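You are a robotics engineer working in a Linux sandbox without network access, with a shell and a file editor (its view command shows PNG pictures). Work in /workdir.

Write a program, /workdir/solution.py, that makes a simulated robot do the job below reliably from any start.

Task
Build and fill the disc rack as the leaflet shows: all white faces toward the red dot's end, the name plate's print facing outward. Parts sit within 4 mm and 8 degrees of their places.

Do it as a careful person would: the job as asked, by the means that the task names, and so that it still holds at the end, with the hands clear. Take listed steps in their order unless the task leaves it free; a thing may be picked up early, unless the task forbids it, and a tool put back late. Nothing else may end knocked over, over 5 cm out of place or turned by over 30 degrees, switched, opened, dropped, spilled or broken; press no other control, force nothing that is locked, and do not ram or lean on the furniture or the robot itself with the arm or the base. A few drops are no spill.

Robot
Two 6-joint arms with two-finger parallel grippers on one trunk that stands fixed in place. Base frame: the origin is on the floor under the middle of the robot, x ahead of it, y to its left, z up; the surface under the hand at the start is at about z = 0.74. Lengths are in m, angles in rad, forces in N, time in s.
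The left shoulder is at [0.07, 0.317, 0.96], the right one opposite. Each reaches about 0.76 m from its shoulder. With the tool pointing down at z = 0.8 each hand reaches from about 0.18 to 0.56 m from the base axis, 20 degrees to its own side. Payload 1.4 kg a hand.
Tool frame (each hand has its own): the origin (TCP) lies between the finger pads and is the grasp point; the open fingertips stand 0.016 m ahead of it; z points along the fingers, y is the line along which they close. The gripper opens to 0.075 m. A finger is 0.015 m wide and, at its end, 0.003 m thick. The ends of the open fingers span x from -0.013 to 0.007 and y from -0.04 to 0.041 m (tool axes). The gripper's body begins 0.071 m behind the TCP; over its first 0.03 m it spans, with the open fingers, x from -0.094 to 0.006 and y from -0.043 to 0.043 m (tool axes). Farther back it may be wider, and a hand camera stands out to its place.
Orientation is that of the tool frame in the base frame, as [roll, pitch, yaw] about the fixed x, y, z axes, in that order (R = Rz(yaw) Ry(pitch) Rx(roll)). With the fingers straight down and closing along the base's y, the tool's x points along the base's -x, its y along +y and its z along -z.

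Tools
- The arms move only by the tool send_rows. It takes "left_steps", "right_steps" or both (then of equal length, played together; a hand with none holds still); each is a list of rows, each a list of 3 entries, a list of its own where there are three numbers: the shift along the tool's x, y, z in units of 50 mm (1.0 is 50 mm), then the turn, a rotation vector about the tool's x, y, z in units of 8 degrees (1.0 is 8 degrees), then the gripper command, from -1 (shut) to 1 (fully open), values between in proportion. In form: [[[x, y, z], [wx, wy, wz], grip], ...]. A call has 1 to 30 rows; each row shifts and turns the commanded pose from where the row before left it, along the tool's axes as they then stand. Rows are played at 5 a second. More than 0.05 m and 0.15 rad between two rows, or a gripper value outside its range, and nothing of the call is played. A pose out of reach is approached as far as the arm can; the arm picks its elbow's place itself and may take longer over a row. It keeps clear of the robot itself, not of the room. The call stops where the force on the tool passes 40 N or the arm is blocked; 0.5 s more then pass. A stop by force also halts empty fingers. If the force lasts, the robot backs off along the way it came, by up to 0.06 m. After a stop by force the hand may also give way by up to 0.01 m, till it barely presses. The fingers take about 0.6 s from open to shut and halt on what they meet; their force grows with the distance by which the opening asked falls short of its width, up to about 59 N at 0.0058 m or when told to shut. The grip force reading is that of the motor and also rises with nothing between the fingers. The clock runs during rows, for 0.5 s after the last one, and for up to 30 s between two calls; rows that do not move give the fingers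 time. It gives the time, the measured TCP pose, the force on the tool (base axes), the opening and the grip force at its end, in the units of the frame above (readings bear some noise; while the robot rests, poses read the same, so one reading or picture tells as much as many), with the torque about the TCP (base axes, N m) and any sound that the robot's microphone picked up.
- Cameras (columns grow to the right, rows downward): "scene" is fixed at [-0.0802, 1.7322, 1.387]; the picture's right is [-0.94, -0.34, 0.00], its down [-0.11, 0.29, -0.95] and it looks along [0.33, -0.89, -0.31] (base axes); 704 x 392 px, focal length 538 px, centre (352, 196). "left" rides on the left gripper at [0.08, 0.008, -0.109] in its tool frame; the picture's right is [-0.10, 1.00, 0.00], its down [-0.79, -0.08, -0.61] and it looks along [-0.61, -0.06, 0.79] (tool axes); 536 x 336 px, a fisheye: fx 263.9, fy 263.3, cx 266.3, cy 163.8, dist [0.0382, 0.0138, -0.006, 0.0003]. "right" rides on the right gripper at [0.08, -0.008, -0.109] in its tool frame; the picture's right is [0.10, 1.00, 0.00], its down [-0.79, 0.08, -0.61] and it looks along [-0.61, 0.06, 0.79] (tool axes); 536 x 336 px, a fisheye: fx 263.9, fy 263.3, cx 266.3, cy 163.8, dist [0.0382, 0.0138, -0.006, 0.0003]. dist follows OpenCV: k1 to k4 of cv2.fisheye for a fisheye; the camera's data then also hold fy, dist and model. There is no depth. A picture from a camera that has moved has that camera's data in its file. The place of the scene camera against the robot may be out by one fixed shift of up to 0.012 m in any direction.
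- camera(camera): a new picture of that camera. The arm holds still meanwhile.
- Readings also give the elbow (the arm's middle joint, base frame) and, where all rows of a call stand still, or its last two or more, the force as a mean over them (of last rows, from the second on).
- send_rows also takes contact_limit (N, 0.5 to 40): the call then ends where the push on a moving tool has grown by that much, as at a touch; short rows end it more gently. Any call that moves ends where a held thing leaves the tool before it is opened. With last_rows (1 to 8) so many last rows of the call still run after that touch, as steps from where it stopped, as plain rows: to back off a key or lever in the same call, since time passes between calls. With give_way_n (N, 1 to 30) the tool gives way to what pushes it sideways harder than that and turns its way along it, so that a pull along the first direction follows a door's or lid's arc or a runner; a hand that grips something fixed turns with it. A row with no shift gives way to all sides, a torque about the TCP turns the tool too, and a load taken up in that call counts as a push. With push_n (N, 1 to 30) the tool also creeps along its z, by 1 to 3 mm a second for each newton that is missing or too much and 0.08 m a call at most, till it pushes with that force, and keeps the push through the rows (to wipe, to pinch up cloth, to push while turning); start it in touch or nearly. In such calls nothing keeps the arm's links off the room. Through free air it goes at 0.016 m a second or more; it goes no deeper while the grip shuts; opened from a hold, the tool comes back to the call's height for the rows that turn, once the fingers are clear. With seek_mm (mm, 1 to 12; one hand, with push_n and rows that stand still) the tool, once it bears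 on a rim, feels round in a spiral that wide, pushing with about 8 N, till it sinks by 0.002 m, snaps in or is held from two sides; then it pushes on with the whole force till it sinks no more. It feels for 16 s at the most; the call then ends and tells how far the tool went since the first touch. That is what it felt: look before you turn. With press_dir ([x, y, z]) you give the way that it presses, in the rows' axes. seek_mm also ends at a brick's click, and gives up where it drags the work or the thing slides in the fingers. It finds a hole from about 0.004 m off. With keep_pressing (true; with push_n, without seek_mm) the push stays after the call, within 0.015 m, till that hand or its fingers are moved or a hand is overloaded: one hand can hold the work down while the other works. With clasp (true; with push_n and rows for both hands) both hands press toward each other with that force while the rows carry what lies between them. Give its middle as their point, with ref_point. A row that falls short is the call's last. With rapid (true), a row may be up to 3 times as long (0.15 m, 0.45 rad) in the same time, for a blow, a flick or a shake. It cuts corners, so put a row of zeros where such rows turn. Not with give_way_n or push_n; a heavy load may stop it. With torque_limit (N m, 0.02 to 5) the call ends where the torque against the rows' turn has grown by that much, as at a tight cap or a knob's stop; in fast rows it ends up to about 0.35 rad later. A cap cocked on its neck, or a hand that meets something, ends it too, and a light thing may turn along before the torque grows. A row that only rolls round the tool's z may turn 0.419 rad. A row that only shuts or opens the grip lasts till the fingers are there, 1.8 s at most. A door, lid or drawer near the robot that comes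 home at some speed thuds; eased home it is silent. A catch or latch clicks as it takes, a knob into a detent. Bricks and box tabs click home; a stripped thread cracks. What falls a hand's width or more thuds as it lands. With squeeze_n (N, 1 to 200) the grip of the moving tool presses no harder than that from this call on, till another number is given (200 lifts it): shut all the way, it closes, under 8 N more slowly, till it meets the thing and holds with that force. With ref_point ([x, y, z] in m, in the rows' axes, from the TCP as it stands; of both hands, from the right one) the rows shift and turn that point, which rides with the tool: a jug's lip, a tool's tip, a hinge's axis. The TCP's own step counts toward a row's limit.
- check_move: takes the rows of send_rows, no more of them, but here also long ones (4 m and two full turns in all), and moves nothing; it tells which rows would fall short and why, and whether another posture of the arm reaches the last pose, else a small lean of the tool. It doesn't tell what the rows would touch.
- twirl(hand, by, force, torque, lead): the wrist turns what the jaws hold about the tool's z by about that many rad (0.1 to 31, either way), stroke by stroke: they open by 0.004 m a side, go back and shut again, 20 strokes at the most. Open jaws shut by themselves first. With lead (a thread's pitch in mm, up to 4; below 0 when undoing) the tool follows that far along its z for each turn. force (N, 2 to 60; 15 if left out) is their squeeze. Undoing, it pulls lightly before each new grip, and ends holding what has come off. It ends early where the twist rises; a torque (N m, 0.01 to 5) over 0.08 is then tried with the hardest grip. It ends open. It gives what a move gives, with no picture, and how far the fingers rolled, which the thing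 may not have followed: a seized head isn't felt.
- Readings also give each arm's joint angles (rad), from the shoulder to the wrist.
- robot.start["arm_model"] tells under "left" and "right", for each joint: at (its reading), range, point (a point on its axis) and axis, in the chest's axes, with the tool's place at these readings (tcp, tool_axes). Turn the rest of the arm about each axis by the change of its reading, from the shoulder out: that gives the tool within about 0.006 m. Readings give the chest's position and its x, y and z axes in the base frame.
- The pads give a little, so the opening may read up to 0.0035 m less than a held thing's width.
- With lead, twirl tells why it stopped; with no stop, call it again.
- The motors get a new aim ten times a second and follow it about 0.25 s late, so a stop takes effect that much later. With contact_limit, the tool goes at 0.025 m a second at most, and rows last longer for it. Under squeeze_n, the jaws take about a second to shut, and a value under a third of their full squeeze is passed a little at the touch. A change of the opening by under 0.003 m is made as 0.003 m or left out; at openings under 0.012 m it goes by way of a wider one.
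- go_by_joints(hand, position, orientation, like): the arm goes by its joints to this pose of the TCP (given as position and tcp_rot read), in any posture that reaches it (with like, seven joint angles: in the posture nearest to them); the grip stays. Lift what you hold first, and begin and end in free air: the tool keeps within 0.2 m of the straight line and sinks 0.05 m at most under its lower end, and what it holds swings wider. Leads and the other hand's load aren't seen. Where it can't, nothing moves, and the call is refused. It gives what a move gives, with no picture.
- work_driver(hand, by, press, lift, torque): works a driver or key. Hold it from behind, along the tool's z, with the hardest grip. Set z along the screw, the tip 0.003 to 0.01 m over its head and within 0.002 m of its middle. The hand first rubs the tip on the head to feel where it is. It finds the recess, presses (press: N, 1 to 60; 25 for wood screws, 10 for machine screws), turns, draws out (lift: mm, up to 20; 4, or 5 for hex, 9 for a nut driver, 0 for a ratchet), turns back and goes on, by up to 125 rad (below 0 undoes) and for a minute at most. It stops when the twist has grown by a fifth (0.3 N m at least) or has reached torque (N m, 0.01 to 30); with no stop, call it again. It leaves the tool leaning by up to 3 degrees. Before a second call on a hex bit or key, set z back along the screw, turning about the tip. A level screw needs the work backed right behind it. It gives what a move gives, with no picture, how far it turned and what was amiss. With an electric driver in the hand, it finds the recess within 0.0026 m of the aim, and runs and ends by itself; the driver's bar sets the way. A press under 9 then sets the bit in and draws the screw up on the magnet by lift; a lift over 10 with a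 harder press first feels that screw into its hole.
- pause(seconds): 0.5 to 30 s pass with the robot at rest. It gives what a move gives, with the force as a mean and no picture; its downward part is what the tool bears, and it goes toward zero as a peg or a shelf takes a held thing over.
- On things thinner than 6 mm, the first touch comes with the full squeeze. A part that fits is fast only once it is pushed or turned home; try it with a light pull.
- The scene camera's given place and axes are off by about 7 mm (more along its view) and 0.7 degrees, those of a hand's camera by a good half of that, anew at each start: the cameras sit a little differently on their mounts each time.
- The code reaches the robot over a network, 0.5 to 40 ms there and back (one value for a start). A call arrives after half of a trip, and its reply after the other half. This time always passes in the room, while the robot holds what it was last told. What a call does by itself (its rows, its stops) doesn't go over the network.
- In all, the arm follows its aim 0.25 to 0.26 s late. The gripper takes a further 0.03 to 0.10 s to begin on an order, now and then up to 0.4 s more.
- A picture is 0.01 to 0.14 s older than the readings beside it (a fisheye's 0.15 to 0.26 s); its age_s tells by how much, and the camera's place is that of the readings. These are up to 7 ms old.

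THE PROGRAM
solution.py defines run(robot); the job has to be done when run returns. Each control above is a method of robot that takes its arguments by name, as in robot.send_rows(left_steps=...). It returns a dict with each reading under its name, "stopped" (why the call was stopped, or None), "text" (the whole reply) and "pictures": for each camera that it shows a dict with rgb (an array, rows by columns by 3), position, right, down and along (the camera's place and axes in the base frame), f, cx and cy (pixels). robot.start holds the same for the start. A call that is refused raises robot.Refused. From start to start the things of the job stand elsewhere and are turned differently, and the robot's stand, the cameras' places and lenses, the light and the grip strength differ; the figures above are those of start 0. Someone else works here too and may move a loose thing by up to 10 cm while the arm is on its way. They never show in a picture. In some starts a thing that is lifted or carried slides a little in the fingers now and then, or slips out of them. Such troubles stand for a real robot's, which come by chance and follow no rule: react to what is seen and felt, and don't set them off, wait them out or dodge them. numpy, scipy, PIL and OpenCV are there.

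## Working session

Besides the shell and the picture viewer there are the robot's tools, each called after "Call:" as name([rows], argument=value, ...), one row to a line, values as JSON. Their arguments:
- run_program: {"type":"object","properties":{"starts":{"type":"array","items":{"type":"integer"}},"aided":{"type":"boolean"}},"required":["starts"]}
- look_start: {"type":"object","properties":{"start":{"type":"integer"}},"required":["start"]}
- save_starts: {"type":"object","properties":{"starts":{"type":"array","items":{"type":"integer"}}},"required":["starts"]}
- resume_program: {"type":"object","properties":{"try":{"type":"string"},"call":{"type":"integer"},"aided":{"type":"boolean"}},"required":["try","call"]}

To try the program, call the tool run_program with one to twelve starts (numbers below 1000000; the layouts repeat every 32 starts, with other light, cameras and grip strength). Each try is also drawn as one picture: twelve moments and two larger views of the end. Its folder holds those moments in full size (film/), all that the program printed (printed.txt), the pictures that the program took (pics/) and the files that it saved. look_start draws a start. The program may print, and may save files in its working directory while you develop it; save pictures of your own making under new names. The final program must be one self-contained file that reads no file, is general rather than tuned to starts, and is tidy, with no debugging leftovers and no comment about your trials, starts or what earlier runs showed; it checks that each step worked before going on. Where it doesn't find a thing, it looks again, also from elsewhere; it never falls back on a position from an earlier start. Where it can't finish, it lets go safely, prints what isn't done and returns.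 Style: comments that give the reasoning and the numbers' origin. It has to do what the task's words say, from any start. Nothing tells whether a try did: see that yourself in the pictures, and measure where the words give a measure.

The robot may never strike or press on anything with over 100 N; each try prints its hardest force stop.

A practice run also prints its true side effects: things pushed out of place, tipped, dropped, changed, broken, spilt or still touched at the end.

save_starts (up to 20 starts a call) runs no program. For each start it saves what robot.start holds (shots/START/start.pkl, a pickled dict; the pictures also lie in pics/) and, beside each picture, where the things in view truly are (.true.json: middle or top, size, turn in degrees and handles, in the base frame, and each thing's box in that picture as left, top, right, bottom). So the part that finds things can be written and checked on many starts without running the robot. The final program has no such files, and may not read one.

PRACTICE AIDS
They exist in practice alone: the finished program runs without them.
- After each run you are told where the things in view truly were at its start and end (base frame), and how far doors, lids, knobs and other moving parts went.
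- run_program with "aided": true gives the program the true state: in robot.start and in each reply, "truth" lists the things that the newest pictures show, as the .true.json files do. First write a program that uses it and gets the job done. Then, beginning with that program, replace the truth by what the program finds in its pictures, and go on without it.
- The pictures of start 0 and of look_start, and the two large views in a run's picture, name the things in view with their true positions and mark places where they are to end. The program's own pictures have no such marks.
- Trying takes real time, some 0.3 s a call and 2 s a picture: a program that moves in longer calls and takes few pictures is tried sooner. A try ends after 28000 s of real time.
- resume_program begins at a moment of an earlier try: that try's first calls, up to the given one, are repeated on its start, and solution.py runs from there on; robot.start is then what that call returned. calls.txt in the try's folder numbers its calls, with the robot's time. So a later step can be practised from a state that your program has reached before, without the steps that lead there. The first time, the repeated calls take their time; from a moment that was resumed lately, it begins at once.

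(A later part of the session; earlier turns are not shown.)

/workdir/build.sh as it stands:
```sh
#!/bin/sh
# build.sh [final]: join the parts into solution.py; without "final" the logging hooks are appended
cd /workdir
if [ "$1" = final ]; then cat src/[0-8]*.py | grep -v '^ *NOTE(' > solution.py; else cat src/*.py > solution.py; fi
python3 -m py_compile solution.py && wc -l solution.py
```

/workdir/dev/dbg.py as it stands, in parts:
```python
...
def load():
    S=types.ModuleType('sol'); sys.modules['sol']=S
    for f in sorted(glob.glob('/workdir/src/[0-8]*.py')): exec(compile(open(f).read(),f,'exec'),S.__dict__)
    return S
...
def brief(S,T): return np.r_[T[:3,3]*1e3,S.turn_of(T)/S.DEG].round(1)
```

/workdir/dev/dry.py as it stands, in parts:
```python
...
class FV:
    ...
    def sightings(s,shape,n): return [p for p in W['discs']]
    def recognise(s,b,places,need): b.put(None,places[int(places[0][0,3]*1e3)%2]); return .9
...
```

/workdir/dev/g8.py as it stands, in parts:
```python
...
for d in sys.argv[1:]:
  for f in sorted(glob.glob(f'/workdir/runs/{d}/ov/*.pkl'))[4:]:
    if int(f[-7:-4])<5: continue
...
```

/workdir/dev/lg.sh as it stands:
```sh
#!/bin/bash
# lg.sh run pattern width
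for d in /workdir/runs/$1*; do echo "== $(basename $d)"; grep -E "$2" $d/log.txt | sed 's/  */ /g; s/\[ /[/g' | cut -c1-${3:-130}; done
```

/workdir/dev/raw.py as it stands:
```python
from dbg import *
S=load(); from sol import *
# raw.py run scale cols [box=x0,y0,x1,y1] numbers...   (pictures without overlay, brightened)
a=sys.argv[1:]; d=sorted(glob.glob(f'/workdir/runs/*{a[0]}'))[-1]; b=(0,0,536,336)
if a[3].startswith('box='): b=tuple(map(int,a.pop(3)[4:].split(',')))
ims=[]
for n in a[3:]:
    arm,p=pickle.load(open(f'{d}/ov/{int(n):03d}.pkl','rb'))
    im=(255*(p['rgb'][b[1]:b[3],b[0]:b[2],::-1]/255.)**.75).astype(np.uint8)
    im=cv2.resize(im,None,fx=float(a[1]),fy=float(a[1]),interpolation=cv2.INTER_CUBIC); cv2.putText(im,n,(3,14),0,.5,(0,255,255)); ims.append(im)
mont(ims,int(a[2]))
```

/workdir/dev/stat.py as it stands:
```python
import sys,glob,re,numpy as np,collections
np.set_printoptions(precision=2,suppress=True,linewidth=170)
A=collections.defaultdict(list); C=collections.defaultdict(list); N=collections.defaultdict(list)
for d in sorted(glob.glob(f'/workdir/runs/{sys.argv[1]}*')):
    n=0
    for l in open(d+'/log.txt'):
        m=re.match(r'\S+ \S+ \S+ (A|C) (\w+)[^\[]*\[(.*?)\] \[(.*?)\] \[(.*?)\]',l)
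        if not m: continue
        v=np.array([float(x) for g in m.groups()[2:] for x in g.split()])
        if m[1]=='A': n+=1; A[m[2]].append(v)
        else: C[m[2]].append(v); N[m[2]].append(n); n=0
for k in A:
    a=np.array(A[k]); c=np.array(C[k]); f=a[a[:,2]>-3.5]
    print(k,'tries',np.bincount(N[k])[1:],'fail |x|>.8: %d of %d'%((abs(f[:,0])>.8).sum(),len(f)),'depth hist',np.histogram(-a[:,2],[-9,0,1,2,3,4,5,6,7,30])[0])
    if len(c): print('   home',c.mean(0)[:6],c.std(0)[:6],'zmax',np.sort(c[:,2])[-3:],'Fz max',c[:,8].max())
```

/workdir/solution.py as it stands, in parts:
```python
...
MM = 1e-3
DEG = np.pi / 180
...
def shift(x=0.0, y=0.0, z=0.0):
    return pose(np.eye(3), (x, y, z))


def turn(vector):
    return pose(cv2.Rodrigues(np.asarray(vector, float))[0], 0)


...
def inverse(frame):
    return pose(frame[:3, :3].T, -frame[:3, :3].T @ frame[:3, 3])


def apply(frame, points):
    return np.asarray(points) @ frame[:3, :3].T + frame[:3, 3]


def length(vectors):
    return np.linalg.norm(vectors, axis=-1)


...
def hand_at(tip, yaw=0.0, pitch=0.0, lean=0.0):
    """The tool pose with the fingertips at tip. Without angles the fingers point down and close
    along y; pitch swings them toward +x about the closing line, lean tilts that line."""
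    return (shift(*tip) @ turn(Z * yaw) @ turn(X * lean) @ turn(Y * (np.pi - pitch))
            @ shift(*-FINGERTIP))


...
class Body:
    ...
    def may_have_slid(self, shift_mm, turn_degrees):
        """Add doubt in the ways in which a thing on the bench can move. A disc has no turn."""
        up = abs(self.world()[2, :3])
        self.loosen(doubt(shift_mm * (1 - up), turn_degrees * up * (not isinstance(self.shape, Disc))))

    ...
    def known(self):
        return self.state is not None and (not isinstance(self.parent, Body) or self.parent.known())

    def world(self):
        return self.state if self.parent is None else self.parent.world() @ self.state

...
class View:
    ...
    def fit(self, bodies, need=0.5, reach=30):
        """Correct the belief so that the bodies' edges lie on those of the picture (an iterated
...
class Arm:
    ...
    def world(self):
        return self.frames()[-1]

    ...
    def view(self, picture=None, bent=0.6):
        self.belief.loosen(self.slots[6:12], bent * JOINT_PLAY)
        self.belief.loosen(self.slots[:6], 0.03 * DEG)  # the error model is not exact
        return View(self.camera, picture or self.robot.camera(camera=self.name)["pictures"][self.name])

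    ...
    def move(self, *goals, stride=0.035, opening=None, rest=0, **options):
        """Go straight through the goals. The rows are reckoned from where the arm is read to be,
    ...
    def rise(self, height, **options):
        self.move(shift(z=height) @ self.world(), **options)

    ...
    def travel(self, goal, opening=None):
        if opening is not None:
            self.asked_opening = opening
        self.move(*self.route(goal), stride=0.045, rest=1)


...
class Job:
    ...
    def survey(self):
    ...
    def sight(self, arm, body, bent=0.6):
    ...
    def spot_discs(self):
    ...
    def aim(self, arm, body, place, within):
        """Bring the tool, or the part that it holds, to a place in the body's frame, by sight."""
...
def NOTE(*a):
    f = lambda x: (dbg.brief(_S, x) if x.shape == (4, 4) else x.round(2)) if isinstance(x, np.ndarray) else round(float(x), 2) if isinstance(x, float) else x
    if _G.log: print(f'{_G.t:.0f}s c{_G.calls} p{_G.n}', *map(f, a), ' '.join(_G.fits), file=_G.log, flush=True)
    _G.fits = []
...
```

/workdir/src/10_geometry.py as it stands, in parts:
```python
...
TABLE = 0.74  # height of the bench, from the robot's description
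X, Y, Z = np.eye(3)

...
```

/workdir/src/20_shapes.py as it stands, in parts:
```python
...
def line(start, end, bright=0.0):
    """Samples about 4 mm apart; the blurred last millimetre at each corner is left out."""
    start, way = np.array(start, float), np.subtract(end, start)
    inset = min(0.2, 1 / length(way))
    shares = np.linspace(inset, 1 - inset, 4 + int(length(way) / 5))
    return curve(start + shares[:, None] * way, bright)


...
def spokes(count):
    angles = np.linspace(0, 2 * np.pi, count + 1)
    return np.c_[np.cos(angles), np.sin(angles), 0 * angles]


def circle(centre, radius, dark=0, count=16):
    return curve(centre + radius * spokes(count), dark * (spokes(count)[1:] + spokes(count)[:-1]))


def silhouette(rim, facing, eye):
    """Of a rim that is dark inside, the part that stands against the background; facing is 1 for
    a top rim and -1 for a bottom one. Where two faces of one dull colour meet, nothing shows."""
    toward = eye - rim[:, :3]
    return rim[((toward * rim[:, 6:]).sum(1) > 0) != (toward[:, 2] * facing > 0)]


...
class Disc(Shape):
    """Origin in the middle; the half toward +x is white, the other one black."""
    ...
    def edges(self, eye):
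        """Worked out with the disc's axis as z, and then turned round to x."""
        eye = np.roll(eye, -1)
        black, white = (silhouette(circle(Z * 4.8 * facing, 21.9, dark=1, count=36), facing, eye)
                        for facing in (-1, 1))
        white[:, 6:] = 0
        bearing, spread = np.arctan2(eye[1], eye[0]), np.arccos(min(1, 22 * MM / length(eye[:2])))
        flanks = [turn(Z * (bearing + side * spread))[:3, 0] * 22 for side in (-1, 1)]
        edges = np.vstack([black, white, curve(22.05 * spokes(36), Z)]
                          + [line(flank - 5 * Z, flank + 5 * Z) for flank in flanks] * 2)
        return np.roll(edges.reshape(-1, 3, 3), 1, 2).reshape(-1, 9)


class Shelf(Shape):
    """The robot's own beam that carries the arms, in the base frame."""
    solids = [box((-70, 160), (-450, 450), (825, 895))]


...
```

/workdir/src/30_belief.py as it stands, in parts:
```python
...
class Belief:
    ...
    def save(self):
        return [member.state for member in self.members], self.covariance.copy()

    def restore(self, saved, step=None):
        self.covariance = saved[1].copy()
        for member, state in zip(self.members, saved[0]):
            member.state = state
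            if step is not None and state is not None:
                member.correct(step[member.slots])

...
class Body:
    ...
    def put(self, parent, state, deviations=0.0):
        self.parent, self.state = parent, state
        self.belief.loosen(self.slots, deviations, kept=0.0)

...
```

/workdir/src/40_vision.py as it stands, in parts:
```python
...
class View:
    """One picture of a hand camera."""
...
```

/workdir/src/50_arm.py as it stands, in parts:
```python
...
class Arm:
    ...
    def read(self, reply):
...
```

View /workdir/v/m.png

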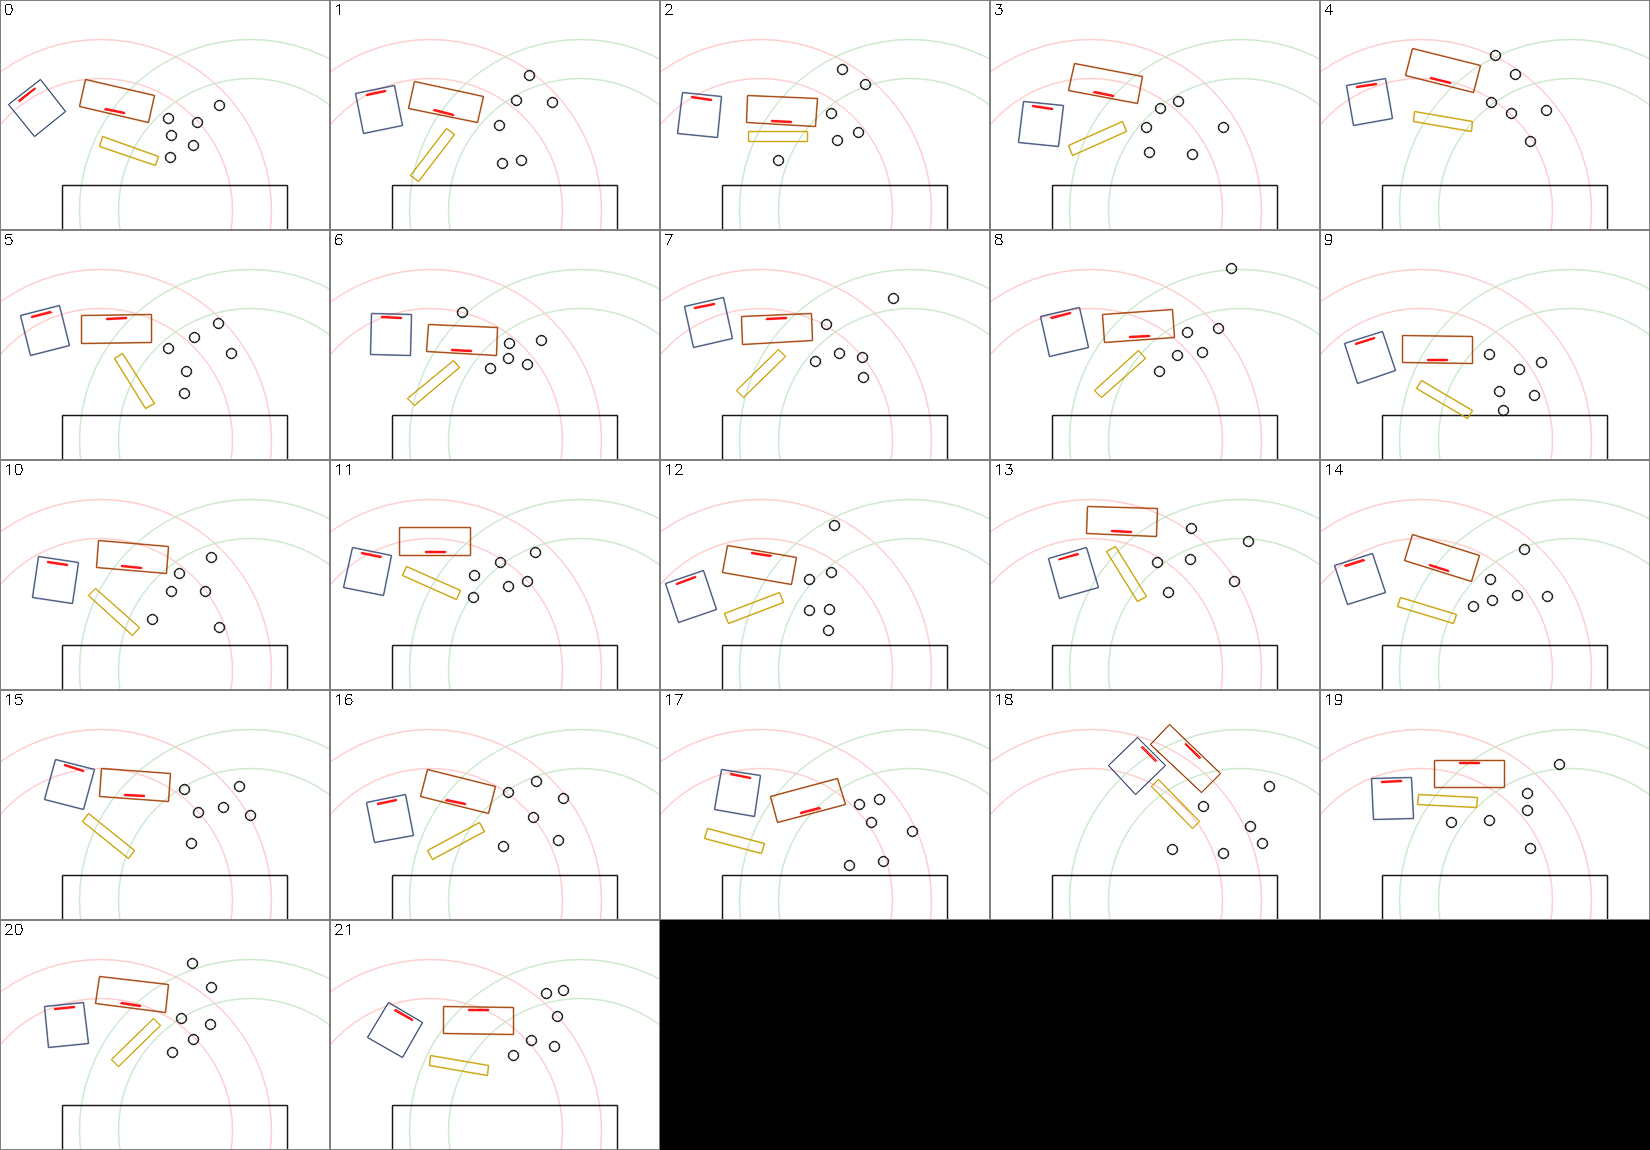

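```bash
cd /workdir && cat > exp/drag.py <<'E'

def _run(robot):
    job = Job(robot)
    job.right.travel(hand_at((0.3, -0.35, 0.95)))
    job.survey()
    arm, body = job.left, job.plinth
    for depth, x in ((6, 0), (12, 0), (18, 0)):
        p = apply(body.world(), (x * MM, -20 * MM, 28 * MM))
        way = p - arm.base; yaw = np.arctan2(way[1], way[0])
        tool = hand_at(p + Z * 5 * MM, yaw, 22 * DEG)
        arm.asked_opening = 0.02
        job.aim(arm, body, inverse(body.world()) @ shift(z=0.03) @ tool, 8 * MM)
        job.aim(arm, body, inverse(body.world()) @ tool, 3 * MM)
        b0 = body.world()
        t = shift(z=-(5 + depth) * MM) @ arm.world()
        arm.move(t, shift(*-turn(Z * yaw)[:3, 0] * 0.05) @ t, stride=0.006, rest=2)
        NOTE("drag", depth, arm.force)
        arm.rise(0.05)
        job.sight(arm, body)
        print(depth, dbg.brief(_S, inverse(b0) @ body.world()))
    arm.travel(hand_at((0.35, 0.32, 0.92)))
    arm = job.right
    job.spot_discs()
    body = max((d for d in job.discs if d.known()), key=lambda d: length(d.world()[:3, 3] - arm.base) * (length((d.world()[:3, 3] - arm.base)[:2]) < 0.66))
    for depth in (3, 6):
        p = body.world()[:3, 3] + Z * 5 * MM
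        way = p - arm.base; yaw = np.arctan2(way[1], way[0])
        tool = hand_at(p + Z * 5 * MM, yaw, 42 * DEG)
        arm.asked_opening = 0.015
        place = inverse(body.world()) @ tool
        job.aim(arm, body, inverse(body.world()) @ shift(z=0.03) @ tool, 8 * MM)
        job.aim(arm, body, place, 3 * MM)
        b0 = body.world()
        t = shift(z=-(5 + depth) * MM) @ arm.world()
        arm.move(t, shift(*-turn(Z * yaw)[:3, 0] * 0.03) @ t, stride=0.006, rest=2)
        NOTE("drag", depth, arm.force)
        arm.view()
        arm.rise(0.04)
        v = arm.view(); body.may_have_slid(30, 0); print(v.fit([body], reach=60), (body.world() - b0)[:3, 3])
E
./build.sh && cat exp/drag.py >> solution.py
```

```text
1185 solution.py
```

Call:
run_program(starts=[13,20])

```text
start 13: the program ran to its end; ended at 71 s after 80 calls; force stops 8, the hardest at 47 N; side effects: rack plinth is still touched; picture: runs/017_start13/film.png
truly, at the start (base frame, m): rack plinth middle [0.655, 0.172, 0.761], turned -92.0 degrees; rack rail middle [0.444, 0.154, 0.764], turned 32.0 degrees; divider middle [0.383, 0.406, 0.767], turned -74.0 degrees; divider middle [0.393, 0.372, 0.767], turned -74.0 degrees; divider middle [0.402, 0.337, 0.767], turned -74.0 degrees; divider middle [0.412, 0.302, 0.767], turned -74.0 degrees; divider middle [0.447, 0.424, 0.767], turned -74.0 degrees; divider middle [0.456, 0.389, 0.767], turned -74.0 degrees; divider middle [0.466, 0.355, 0.767], turned -74.0 degrees; name plate middle [0.513, 0.386, 0.761], turned -74.0 degrees; show disc middle [0.37, -0.012, 0.745], turned -114.0 degrees; show disc middle [0.504, -0.102, 0.745], turned -58.0 degrees; show disc middle [0.414, -0.278, 0.745], turned -141.0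 degrees; show disc middle [0.489, 0.031, 0.745], turned -70.0 degrees; show disc middle [0.628, -0.107, 0.745], turned -64.0 degrees; show disc middle [0.573, -0.334, 0.745], turned 57.0 degrees
truly, at the end (base frame, m): rack plinth middle [0.655, 0.172, 0.761], turned -92.0 degrees; rack rail middle [0.444, 0.154, 0.764], turned 32.0 degrees; divider middle [0.383, 0.406, 0.767], turned -74.0 degrees; divider middle [0.393, 0.372, 0.767], turned -74.0 degrees; divider middle [0.402, 0.337, 0.767], turned -74.0 degrees; divider middle [0.412, 0.302, 0.767], turned -74.0 degrees; divider middle [0.447, 0.424, 0.767], turned -74.0 degrees; divider middle [0.456, 0.389, 0.767], turned -74.0 degrees; divider middle [0.466, 0.355, 0.767], turned -74.0 degrees; name plate middle [0.513, 0.386, 0.761], turned -74.0 degrees; show disc middle [0.37, -0.012, 0.745], turned -114.0 degrees; show disc middle [0.504, -0.102, 0.745], turned -58.0 degrees; show disc middle [0.414, -0.278, 0.745], turned -141.0 degrees; show disc middle [0.489, 0.031, 0.745], turned -70.0 degrees; show disc middle [0.628, -0.107, 0.745], turned -64.0 degrees; show disc middle [0.573, -0.334, 0.745], turned 57.0 degrees
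6 [-1.9 -1.   0.   0.   0.  -0.5]
12 [-1.2 -0.8  0.   0.  -0.  -0.3]
<run_path>.Setback: the plinth is not where it was
robot 71s, real 59s, cpu 8s, 28 pictures

start 20: the program ran to its end; ended at 64 s after 56 calls; force stops 0; side effects: none; picture: runs/017_start20/film.png
truly, at the start (base frame, m): rack plinth middle [0.603, 0.171, 0.761], turned -97.0 degrees; rack rail middle [0.41, 0.155, 0.764], turned -45.0 degrees; divider middle [0.423, 0.484, 0.767], turned -84.0 degrees; divider middle [0.427, 0.448, 0.767], turned -84.0 degrees; divider middle [0.431, 0.412, 0.767], turned -84.0 degrees; divider middle [0.434, 0.376, 0.767], turned -84.0 degrees; divider middle [0.489, 0.49, 0.767], turned -84.0 degrees; divider middle [0.493, 0.454, 0.767], turned -84.0 degrees; divider middle [0.496, 0.419, 0.767], turned -84.0 degrees; name plate middle [0.548, 0.442, 0.761], turned -84.0 degrees; show disc middle [0.37, 0.009, 0.745], turned -151.0 degrees; show disc middle [0.424, -0.072, 0.745], turned -114.0 degrees; show disc middle [0.63, -0.147, 0.745], turned 2.0 degrees; show disc middle [0.507, -0.024, 0.745], turned -84.0 degrees; show disc middle [0.482, -0.142, 0.745], turned -97.0 degrees; show disc middle [0.725, -0.068, 0.745], turned 173.0 degrees
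truly, at the end (base frame, m): rack plinth middle [0.6, 0.172, 0.761], turned -97.0 degrees; rack rail middle [0.41, 0.155, 0.764], turned -45.0 degrees; divider middle [0.423, 0.484, 0.767], turned -84.0 degrees; divider middle [0.427, 0.448, 0.767], turned -84.0 degrees; divider middle [0.431, 0.412, 0.767], turned -84.0 degrees; divider middle [0.434, 0.376, 0.767], turned -84.0 degrees; divider middle [0.489, 0.49, 0.767], turned -84.0 degrees; divider middle [0.493, 0.454, 0.767], turned -84.0 degrees; divider middle [0.496, 0.419, 0.767], turned -84.0 degrees; name plate middle [0.548, 0.442, 0.761], turned -84.0 degrees; show disc middle [0.37, 0.009, 0.745], turned -151.0 degrees; show disc middle [0.424, -0.072, 0.745], turned -114.0 degrees; show disc middle [0.596, -0.155, 0.745], turned 4.0 degrees; show disc middle [0.507, -0.024, 0.745], turned -84.0 degrees; show disc middle [0.482, -0.142, 0.745], turned -97.0 degrees; show disc middle [0.725, -0.068, 0.745], turned 173.0 degrees
6 [-1.  -0.7  0.  -0.   0.   0. ]
12 [ 0.1 -1.3  0.  -0.   0.  -0.2]
18 [-0.6 -0.9  0.  -0.   0.   0. ]
0.8680791816264632 [-0.019 -0.005  0.   ]
0.8755298152050951 [-0.016 -0.004  0.   ]
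robot 64s, real 50s, cpu 8s, 24 pictures
```

```bash
cd /workdir && dev/lg.sh 017 'drag|STOP' 200; grep -n "" runs/017_start13/moves.txt | sed -n '18,40p' | cut -c1-170
```

```text
== 017_start13
27s c25 p9 STOPPED stopped in row 3 (left hand): the force on the tool passed its limit at 42 N (the readings are from after the stop); the commanded pose is now the measured one 
29s c28 p10 STOPPED stopped in row 3 (left hand): the force on the tool passed its limit at 46 N (the readings are from after the stop); the commanded pose is now the measured one 
31s c31 p11 STOPPED stopped in row 2 (left hand): the force on the tool passed its limit at 47 N (the readings are from after the stop); the commanded pose is now the measured one 
34s c34 p12 STOPPED stopped in row 3 (left hand): the force on the tool passed its limit at 45 N (the readings are from after the stop); the commanded pose is now the measured one 
37s c36 p13 drag 6 [6.1 -2.2 13.6] 
49s c52 p18 STOPPED stopped in row 3 (left hand): the force on the tool passed its limit at 43 N (the readings are from after the stop); the commanded pose is now the measured one 
51s c55 p19 STOPPED stopped in row 3 (left hand): the force on the tool passed its limit at 47 N (the readings are from after the stop); the commanded pose is now the measured one 
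53s c58 p20 STOPPED stopped in row 2 (left hand): the force on the tool passed its limit at 44 N (the readings are from after the stop); the commanded pose is now the measured one 
55s c61 p21 STOPPED stopped in row 2 (left hand): the force on the tool passed its limit at 46 N (the readings are from after the stop); the commanded pose is now the measured one 
59s c63 p22 drag 12 [4. -1.3 19.7] 
== 017_start20
22s c16 p7 drag 6 [7.2 -1.8 2. ] 
30s c23 p10 drag 12 [6. -0.8 2.7] 
38s c30 p13 drag 18 [6.7 -1.9 7.3] 
56s c45 p18 drag 3 [4.4 1.5 0.6] 
63s c53 p22 drag 6 [5.8 1.6 2. ] 
18:26.9 c25 left 3 {} [601.3 179.1 781.7] [-12.5  79.7   6.3  78.2  -0.1  -1.9] [ 1.5 -0.4 13.3] 19.8
19:28.2 c27 left 3 {} [597.9 181.  770.8] [-12.3  81.2   5.7  78.5   0.1  -1.9] [-3.3 -1.2 32. ] 19.8
20:29.2 c28 left 3 {} [601.3 179.8 781.5] [-12.4  82.8   0.   81.6  -0.2  -1.9] [ 0.   0.  13.5] 19.8
21:30.4 c30 left 3 {} [598.  181.1 769.8] [-12.3  80.    8.4  76.9  -0.   -2. ] [-2.9  0.3 34.8] 19.8
22:31.3 c31 left 2 {} [601.7 180.5 781.5] [-12.4  79.9   5.9  78.4  -0.2  -1.9] [-0.2 -1.5 14.8] 19.8
23:32.5 c33 left 3 {} [598.  181.1 770.5] [-12.3  81.3   5.5  78.6   0.1  -1.9] [-7.  -0.2 32.6] 19.8
24:33.5 c34 left 3 {} [601.4 180.4 781.4] [-12.3  80.3   5.1  78.9  -0.1  -2. ] [ 1.5 -1.5 15.3] 19.8
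25:36.8 c36 left 13 {} [596.1 181.7 780.1] [-12.3  58.7  50.1  45.5  -0.   -1.8] [ 6.1 -2.2 13.6] 19.8
26:37.7 c37 left 2 {} [560.7 189.2 808.8] [-12.4  58.7  41.6  64.9  -0.2  -1.8] [-10.    1.4  -0.1] 19.8
27:39.4 c39 left 5 {} [603.3 182.3 788.5] [-11.9  79.7   4.7  79.3   0.6  -2. ] [-3.  -0.2  1.1] 19.8
28:40.3 c40 left 2 {} [601.8 182.1 785.6] [-12.   80.5   3.7  80.    0.5  -2.1] [ 4.3 -1.1 -0.8] 19.8
29:41.4 c42 left 2 {} [600.8 182.4 786.3] [-11.9  78.    8.7  77.5   0.7  -2. ] [ 4.1 -0.8 -1.4] 19.8
30:42.3 c43 left 2 {} [603.8 179.3 791.5] [-12.1  79.6   4.4  79.4   0.6  -2.2] [-4.1  0.4  0.3] 19.8
31:43.4 c45 left 2 {} [603.2 179.2 787.4] [-12.2  79.1   6.3  78.2   0.6  -2.2] [-4.6  1.4  0.8] 19.8
32:44.3 c46 left 2 {} [602.  178.8 785.2] [-12.2  77.3  10.5  75.8   0.6  -2.3] [ 6.9 -1.9  0.7] 19.8
33:45.4 c48 left 2 {} [601.7 177.2 789.4] [-12.4  80.    3.9  79.9   0.6  -2.2] [-3.2  0.9  1.8] 19.8
34:46.3 c49 left 2 {} [602.1 178.8 786.5] [-12.2  79.4   5.8  78.7   0.6  -2.2] [-3.   0.5  1.3] 19.8
35:47.6 c51 left 3 {} [600.8 181.1 777.8] [-12.1  79.2   8.2  77.    0.6  -2.3] [-5.9 -0.5 28. ] 19.8
36:48.7 c52 left 3 {} [601.3 180.6 781.5] [-12.1  81.    3.7  79.7   0.5  -2.3] [-1.2 -0.8 15.6] 19.8
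37:50.0 c54 left 3 {} [598.3 181.2 770.5] [-12.1  84.    0.   81.5   0.5  -2.3] [-3.7  0.1 34.4] 19.8
38:51.0 c55 left 3 {} [601.4 180.6 781.6] [-12.1  80.    5.7  78.6   0.4  -2.3] [-0.3 -0.7 15.6] 19.8
39:52.3 c57 left 3 {} [597.8 181.8 770.1] [-12.1  83.    2.   80.5   0.4  -2.3] [-5.6 -1.8 34.3] 19.6
40:53.2 c58 left 3 {} [601.4 180.5 781.6] [-12.2  81.6   2.5  80.3   0.3  -2.5] [-0.6  0.1 14.4] 19.8
```

```bash
cd /workdir
python3 dev/stat.py 016; tail -8 runs/016_start48/moves.txt | cut -c1-150; for r in 10 14 2 5 15; do tail -12 runs/016_start$r/log.txt | grep -E "^[0-9]+s" | tail -1 | cut -c1-60; ls runs/016_start$r/ov | tail -1; done; python3 dev/raw.py 016_start10 1.3 2 145 146 147 148
```

```text
rail tries [7 2 1] fail |x|>.8: 10 of 18 depth hist [ 3 12  2  1  3  2  5  0  0]
   home [ -0.17  -0.05 -13.83  -0.21   0.09   0.08] [0.32 0.27 0.58 0.32 0.35 0.23] zmax [-13.12 -13.11 -13.03] Fz max 2.8
divider tries [38 19  3  1  0  1  0  1] fail |x|>.8: 27 of 40 depth hist [ 8 26  6  0  0  3  8 16 36]
   home [  0.1    0.04 -17.39  -0.15   0.09   0.13] [0.21 0.36 0.66 0.55 0.31 0.29] zmax [-15.79 -15.78 -15.39] Fz max 5.3
disc tries [46 11] fail |x|>.8: 3 of 11 depth hist [ 0  0  0  6  6  7 16 21 12]
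   home [  0.34   0.49 -27.97  -0.06   0.33  -0.11] [0.64 0.78 1.08 0.2  0.36 0.18] zmax [-25.65 -25.58 -24.72] Fz max 8.8
name tries [2] fail |x|>.8: 0 of 0 depth hist [0 0 0 0 0 0 1 0 1]
   home [ 0.23 -0.45 -9.34  0.43 -0.03 -0.12] [0.24 0.15 0.43 0.3  0.02 0.12] zmax [-9.77 -8.9 ] Fz max 1.8
669.8 c568 left 11 {} [450.8 197.7 837.9] [-11.8  33.5  79.2  66.   -8.1 -89.2] [ 2.7 -1.1 -0.9] 2.9
670.7 c569 left 2 {} [451.2 199.7 839. ] [-11.5  33.6  78.9  66.5  -8.1 -89.4] [-4.7  0.5 -0.5] 2.9
672.2 c571 left 3 {} [454.6 200.  812.9] [-11.1  36.8  80.   62.5  -7.5 -90. ] [0.1 0.1 1. ] 2.9
673.1 c572 left 2 {} [453.6 199.1 809.5] [-11.1  37.2  80.2  62.1  -7.1 -90. ] [-4.1  0.4  1. ] 2.9
676.8 c574 left 14 {} [453.  198.5 794.7] [ -9.2  39.   81.7  58.7  -2.2 -88.1] [ 1.4 -0.2  2.5] 2.9
678.1 c576 left 2 {} [453.7 198.  795.1] [ -9.3  39.6  80.4  60.   -2.4 -87.5] [-5.3  1.4  1. ] 2.9
679.4 c578 left 2 {} [453.7 198.1 795.2] [ -9.3  39.6  80.4  60.   -2.4 -87.6] [-0.5 -0.4  0.3] 9.9
680.5 c579 left 3 {} [453.4 198.2 828.5] [ -9.2  36.3  77.6  66.2  -2.3 -87.4] [ 0.2 -0.5 -1.7] 9.9
148.pkl
186.pkl
174.pkl
170.pkl
195.pkl
```

View /workdir/v/m.png

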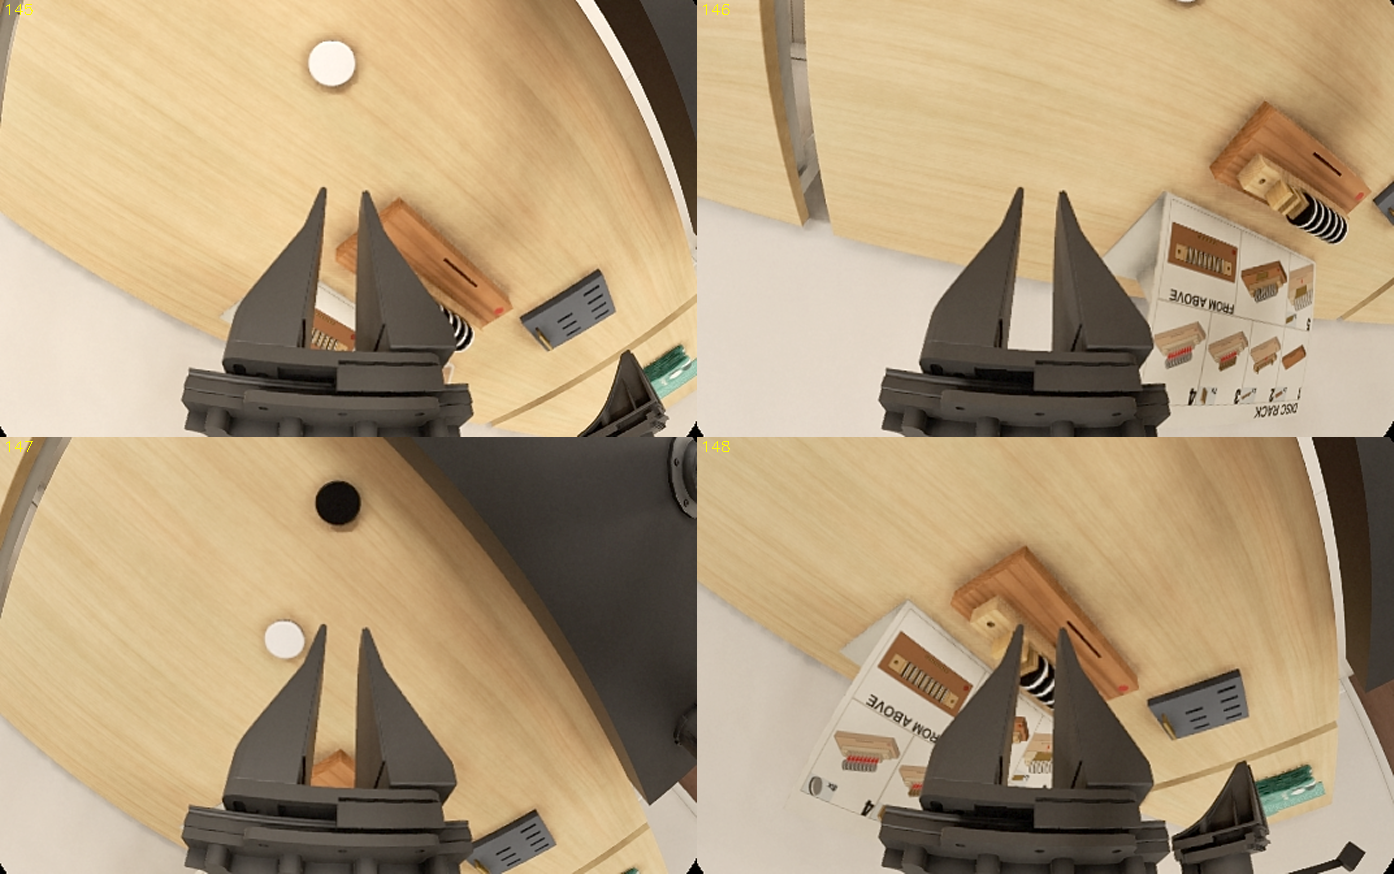

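```bash
cd /workdir && cp -r src src_016 && python3 - <<'E'
import re
p='src/20_shapes.py'; s=open(p).read()
old=s[s.index('        """Worked out with the disc\'s axis as z'):s.index('class Shelf')]
new='''        """Worked out with the disc's axis as z, and then turned round to x. Where half of the
        flank looks narrower than 1.5 pixels, its seam and its far rim merge into one edge."""
        def flank_wider(rim, pixels):
            toward = eye - rim[:, :3]
            return (toward * rim[:, 6:]).sum(1) * 5 * MM * FOCUS > pixels * length(toward) * abs(toward[:, 2])

        eye = np.roll(eye, -1)
        rims = []
        for facing in (-1, 1):
            rim = silhouette(circle(Z * 4.8 * facing, 21.9, dark=1, count=36), facing, eye)
            rims.append(rim if eye[2] * facing > 0 else rim[flank_wider(rim, 1.5)])
        rims[1][:, 6:] = 0  # the white half may look lighter or darker than what is behind it
        seam = circle(0 * Z, 22.05, dark=1, count=36)
        seam = seam[flank_wider(seam, 0)]
        seam[:, 6:] = flank_wider(seam, 1.5)[:, None] * Z
        bearing, spread = np.arctan2(eye[1], eye[0]), np.arccos(min(1, 22 * MM / length(eye[:2])))
        flanks = [turn(Z * (bearing + side * spread))[:3, 0] * 22 for side in (-1, 1)]
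        # Seen edge-on, only these two short lines tell the disc's height, so they count twice.
        edges = np.vstack(rims + [seam] + [line(flank - 5 * Z, flank + 5 * Z) for flank in flanks] * 2)
        return np.roll(edges.reshape(-1, 3, 3), 1, 2).reshape(-1, 9)


'''
s=s.replace(old,new)
s=s.replace("dark * (spokes(count)[1:] + spokes(count)[:-1]))","dark * (spokes(count)[1:] + spokes(count)[:-1]) / 2)")
open(p,'w').write(s)
p='src/10_geometry.py'; s=open(p).read()
s=s.replace("X, Y, Z = np.eye(3)","FOCUS = 264  # pixels a radian in the hand cameras, likewise\nX, Y, Z = np.eye(3)")
open(p,'w').write(s)
E
cat > dev/d1.py <<'E'
"""disc recognition on all logged overlook pictures"""
from dbg import *
S=load(); from sol import *
for d in sorted(glob.glob('/workdir/runs/%s*'%sys.argv[1])):
    for f in sorted(glob.glob(d+'/ov/*.pkl'))[2:]:
        arm,p=pickle.load(open(f,'rb'))
        if arm.world()[2,3]<.93 or arm.load() or arm.opening>.02: continue
        v=View(arm.camera,p); job=arm.belief.job; out=[]
        loose=[x for x in job.discs if x.parent is None]
        for x in loose: x.put(None,None)
        if not loose: continue
        for place in v.sightings(Disc,12):
            r=[]
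            for g in Disc.guises:
                sv=arm.belief.save(); r.append(v.recognise(loose[0],[place@g],.3)); arm.belief.restore(sv)
            if max(r)>0: out.append('(%.2f %.2f %s%d)'%(place[0,3],place[1,3],'WB'[int(np.argmax(r))],100*max(r)))
        print(d[-7:],f[-7:-4],' '.join(out))
E
python3 dev/d1.py 016
```

```text
_start0 003 (0.52 0.01 W83) (0.59 0.00 B90) (0.44 0.03 W73) (0.42 -0.08 W75) (0.37 0.03 B87) (0.32 -0.05 W78) (0.53 0.65 B48) (0.28 0.04 W79) (0.48 -0.18 B96) (0.61 0.55 B40) (0.71 0.46 W41) (0.41 0.56 W43)
start10 003 (0.37 0.03 W80) (0.50 -0.06 W75) (0.44 -0.01 W78) (0.36 -0.10 W69) (0.49 -0.13 B94) (0.50 0.54 B48) (0.42 0.55 B31) (0.62 0.01 B38) (0.48 0.41 W30) (0.48 0.50 B36) (0.67 0.28 W39)
start10 004 (0.36 0.01 W71) (0.44 -0.03 W72) (0.26 0.09 B95) (0.36 -0.13 W68) (0.23 -0.01 B91) (0.22 -0.18 B91) (0.50 -0.16 B97) (0.50 -0.09 B97)
start10 069 (0.25 -0.00 B97) (0.38 0.02 W97) (0.38 -0.11 W100) (0.52 -0.14 B86) (0.27 0.09 B98) (0.45 -0.01 W98) (0.53 -0.06 W99)
start10 145 (0.37 -0.13 W100) (0.65 0.09 B38) (0.13 0.06 B31) (0.14 0.32 B31)
start10 146 (0.83 -0.50 B36)
start10 147 (0.22 -0.18 B99) (0.37 -0.13 W100)
start10 148 (0.69 -0.01 B41) (0.71 0.34 B59) (0.66 0.13 B32) (0.67 0.29 B62) (0.77 -0.02 W39)
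start11 003 (0.40 -0.00 W70) (0.45 0.13 W82) (0.50 0.02 W83) (0.36 0.13 B88) (0.68 0.04 W86) (0.42 -0.08 B96) (0.54 -0.11 B83) (0.53 0.62 B37) (0.46 0.63 B39) (0.38 0.50 W42) (0.52 0.58 B38)
start12 003 (0.42 0.09 W81) (0.56 0.04 W87) (0.45 0.00 W79) (0.43 -0.07 B92) (0.65 -0.01 B89) (0.31 0.01 W78) (0.38 0.65 B45) (0.30 0.09 B90) (0.73 0.48 B45) (0.43 0.53 B34) (0.65 0.27 W47)
start12 004 (0.31 0.02 W67) (0.22 0.02 B97) (0.30 0.10 B100) (0.43 -0.05 B86) (0.45 0.02 W72) (0.74 0.51 B45) (0.42 0.10 W76) (0.63 0.54 W30)
start14 003 (0.41 0.03 W79) (0.58 0.02 W71) (0.33 0.02 W79) (0.35 -0.08 W78) (0.52 -0.09 B83) (0.31 0.09 B95) (0.46 0.64 B60) (0.65 0.42 W33) (0.50 0.51 B32) (0.66 0.08 B63) (0.39 0.61 B31) (0.37 0.46 B36)
start14 004 (0.42 0.01 W69) (0.32 0.08 B95) (0.34 0.01 W66) (0.37 -0.09 W62) (0.54 -0.11 B96) (0.36 -0.21 B86) (0.34 0.57 B85)
start14 085 (0.33 0.11 B95) (0.35 0.03 W86) (0.36 -0.07 W100) (0.54 -0.11 B89) (0.43 -0.24 B100) (0.43 0.03 W89)
start14 153 (0.36 -0.10 W100)
start14 154 (0.60 -0.02 W100) (0.82 -0.47 B48) (0.55 -0.46 W32) (0.59 -0.46 W35) (0.74 0.12 B46)
start14 169 (0.36 -0.10 W100) (0.14 0.33 W32)
start14 170 (0.81 -0.47 B39) (0.58 -0.46 W30)
start14 171 (0.35 -0.22 B100)
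start14 183 (0.36 -0.10 W100)
start14 184 (0.82 -0.47 B43)
start14 185 (0.13 -0.12 B45)
start14 186 (0.78 0.05 W51) (0.74 0.04 B44) (0.71 0.10 B41) (0.68 0.30 B51)
start15 003 (0.48 -0.04 W78) (0.50 -0.13 W76) (0.39 -0.09 B89) (0.61 0.01 B85) (0.59 0.46 B51) (0.27 -0.07 W57) (0.68 -0.01 B52) (0.53 0.48 W43) (0.41 -0.19 W57) (0.47 0.49 W53) (0.81 -0.09 W62) (0.44 0.37 B42)
start15 004 (0.28 -0.07 W71) (0.52 -0.14 W68) (0.41 -0.10 B90) (0.42 -0.20 W75) (0.49 -0.05 W77) (0.45 0.37 B33)
start15 111 (0.42 -0.18 W100) (0.52 -0.13 W100) (0.41 -0.08 B100) (0.51 -0.25 B84) (0.29 -0.05 W100) (0.50 -0.03 W92)
start15 159 (0.43 -0.21 W100) (0.29 -0.07 W100)
start15 171 (0.43 -0.21 W100)
start15 172 (0.63 -0.02 B94) (0.86 -0.56 B44) (0.70 -0.02 B96) (0.71 0.03 B51) (0.43 -0.21 W100)
_start2 003 (0.43 0.02 W75) (0.33 -0.00 W64) (0.53 -0.00 W73) (0.36 -0.09 W68) (0.54 -0.11 B87) (0.60 -0.02 B93) (0.51 0.60 B43) (0.43 0.61 B36) (0.61 0.05 B43) (0.61 0.28 W37)
_start2 078 (0.34 -0.02 W100) (0.36 -0.11 W100) (0.24 0.09 B93) (0.27 0.22 B90) (0.54 -0.15 B95) (0.44 -0.01 W76) (0.60 -0.06 B88) (0.61 0.07 B39)
_start2 121 (0.35 -0.01 W97) (0.38 -0.09 W97) (0.45 0.02 W75) (0.14 0.32 B32) (0.56 0.00 W94)
_start2 136 (0.35 -0.01 W100) (0.38 -0.09 W97) (0.45 0.02 W73) (0.14 0.28 B34) (0.79 -0.42 B35)
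_start2 137 (0.45 0.02 W77) (0.86 -0.43 B35) (0.35 -0.00 W81) (0.62 0.23 B43) (0.62 0.19 B48)
_start2 138 (0.45 0.02 W96)
_start2 153 (0.35 -0.01 W100) (0.38 -0.09 W100) (0.14 0.28 B30) (0.71 -0.42 B40)
_start2 154 (0.35 -0.01 W82) (0.86 -0.43 B40) (0.63 0.13 B39) (0.63 0.18 B42) (0.63 0.23 B38) (0.72 -0.43 B30)
_start2 155 (0.50 -0.43 W34)
_start2 156 (0.35 -0.00 W100) (0.69 0.07 B43) (0.69 0.29 W38) (0.77 0.07 W38) (0.79 0.13 B51) (0.64 0.10 B46)
_start2 171 (0.38 -0.09 W100) (0.14 0.27 B30) (0.71 -0.42 B33)
_start2 172 (0.86 -0.43 B35) (0.63 0.13 B39) (0.63 0.18 B42) (0.62 0.23 B50) (0.71 -0.43 B37)
_start2 173 (0.51 -0.43 W30)
_start2 174 (0.69 0.07 B42) (0.68 0.30 W36) (0.77 0.07 W36) (0.64 0.10 B44) (0.79 0.13 B47)
start21 003 (0.36 -0.03 W61) (0.60 -0.01 B94) (0.42 -0.10 W73) (0.52 -0.08 W69) (0.61 -0.16 B85) (0.54 0.47 B44) (0.70 0.27 B48) (0.49 0.36 W34) (0.51 0.43 W37) (0.72 -0.05 B65) (0.37 0.41 W46)
start21 066 (0.36 -0.03 W100) (0.41 -0.11 W100) (0.50 -0.22 W100) (0.51 -0.09 W99) (0.59 -0.18 B91) (0.60 -0.25 B91) (0.39 -0.20 B100) (0.80 -0.06 B54) (0.70 -0.06 B54)
start21 131 (0.36 -0.03 W100) (0.42 -0.11 W100) (0.51 -0.21 W89) (0.72 -0.04 W51)
start21 132 (0.51 -0.21 W100) (0.42 -0.10 W95) (0.36 -0.03 W84) (0.77 0.18 B50) (0.85 0.22 B48) (0.86 0.17 W58)
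start21 143 (0.42 -0.11 W100) (0.51 -0.21 W86) (0.71 -0.04 W45)
start21 144 (0.51 -0.21 W100) (0.42 -0.10 W99) (0.77 0.18 B49) (0.85 0.22 B52) (0.86 0.17 W57)
start21 156 (0.51 -0.21 W82) (0.71 -0.04 W47)
start21 157 (0.51 -0.20 W100) (0.77 0.19 B48) (0.85 0.22 B51) (0.57 -0.52 B30) (0.86 0.18 W50) (0.72 0.09 B43) (0.86 -0.52 B46)
start21 158 (0.51 -0.21 W78) (0.17 -0.06 B35) (0.17 -0.13 B31)
start21 159 (0.52 -0.20 W79) (0.71 -0.04 W39) (0.78 0.15 B47)
start33 003 (0.47 -0.06 W64) (0.52 0.02 W75) (0.37 0.02 W78) (0.56 -0.11 B87) (0.53 0.57 B52) (0.60 0.00 B39) (0.46 0.56 B42) (0.62 0.28 W30) (0.60 0.12 B35) (0.47 0.51 W37) (0.42 0.43 B34)
start33 004 (0.23 0.01 W70) (0.38 0.01 W72) (0.48 -0.07 W74) (0.29 0.08 B88) (0.23 -0.07 B92) (0.46 -0.21 B84) (0.55 0.44 B66) (0.42 0.42 B43)
start33 084 (0.39 0.01 W93) (0.29 0.07 B97) (0.49 -0.19 B88) (0.58 -0.10 B92) (0.24 0.00 W88) (0.49 -0.05 W98) (0.60 0.05 B34) (0.11 0.32 W37) (0.53 0.03 W100) (0.12 0.09 B35)
start35 003 (0.48 0.03 W77) (0.40 0.08 W81) (0.50 -0.05 W72) (0.64 0.05 W76) (0.73 -0.01 B90) (0.30 0.08 B100) (0.48 0.57 B44) (0.30 -0.09 B88) (0.47 0.52 W32) (0.40 0.52 W35)
start35 090 (0.40 0.08 W99) (0.30 0.07 B97) (0.49 -0.05 W97) (0.38 -0.23 B100) (0.47 0.02 W98) (0.63 0.04 W100) (0.28 -0.10 B100)
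start35 183 
start35 184 (0.70 -0.00 B89)
start48 003 (0.38 -0.03 B94) (0.51 -0.02 W78) (0.60 -0.05 W76) (0.56 -0.15 W76) (0.41 -0.14 W76) (0.29 -0.01 W79) (0.42 0.52 B40) (0.45 0.41 W31) (0.72 -0.12 B46) (0.43 0.48 B45) (0.35 0.50 B33) (0.36 0.46 W34)
start48 004 (0.40 -0.11 W73) (0.28 0.00 B85) (0.37 -0.01 B91) (0.32 -0.21 B81) (0.48 -0.22 B82) (0.50 -0.01 W77)
start48 005 (0.39 -0.11 W70) (0.37 -0.02 B94) (0.30 -0.21 B85) (0.47 -0.23 B83) (0.27 0.00 B93) (0.66 0.26 W49) (0.58 -0.03 W96) (0.77 0.22 B48) (0.49 -0.01 W80) (0.68 -0.08 B70)
start48 076 (0.26 0.00 B100) (0.38 -0.12 W100) (0.52 -0.14 W100) (0.36 -0.03 B100) (0.45 -0.25 B92) (0.48 -0.03 W95) (0.65 -0.10 B57) (0.77 -0.12 B54) (0.73 -0.12 B59) (0.80 -0.09 B54)
start48 143 (0.40 -0.11 W100) (0.80 -0.07 W35)
start48 144 (0.58 -0.03 W100) (0.40 -0.11 W100)
start48 167 (0.80 -0.07 W33)
start48 168 
start48 169 (0.31 -0.21 B100) (0.19 -0.18 W41) (0.18 -0.12 W46)
_start5 003 (0.54 -0.00 W78) (0.44 0.02 W79) (0.49 -0.08 W76) (0.36 -0.05 W78) (0.56 -0.17 B83) (0.54 0.61 B48) (0.27 -0.04 W78) (0.58 0.49 W38) (0.68 -0.02 B44) (0.41 0.55 B36) (0.47 0.57 B31) (0.81 -0.11 W57)
_start5 073 (0.34 -0.03 W100) (0.52 -0.17 B84) (0.25 -0.02 B100) (0.43 0.04 W79) (0.41 -0.21 B100) (0.47 -0.07 W86) (0.53 0.02 W78) (0.80 -0.44 B35)
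_start5 115 (0.33 -0.05 W100) (0.42 0.03 W84) (0.47 -0.08 W93) (0.52 0.00 W92) (0.69 -0.44 B32)
_start5 139 (0.33 -0.05 W100) (0.46 -0.08 W94)
_start5 140 (0.47 -0.08 W93) (0.84 -0.45 B30) (0.69 0.20 B47) (0.64 0.11 B42)
_start5 154 (0.33 -0.04 W100)
_start5 155 (0.84 -0.45 B31) (0.69 0.20 B46) (0.64 0.11 B38)
_start5 156 (0.32 -0.17 B97) (0.34 -0.05 W100)
_start5 167 (0.33 -0.05 W100)
_start5 168 (0.69 0.20 B43) (0.84 -0.45 B37) (0.64 0.12 B43)
_start5 169 (0.34 -0.05 W93) (0.13 -0.13 B40)
_start5 170 (0.78 -0.02 B53) (0.74 -0.02 W47) (0.63 0.26 B62) (0.66 0.11 B32)
```

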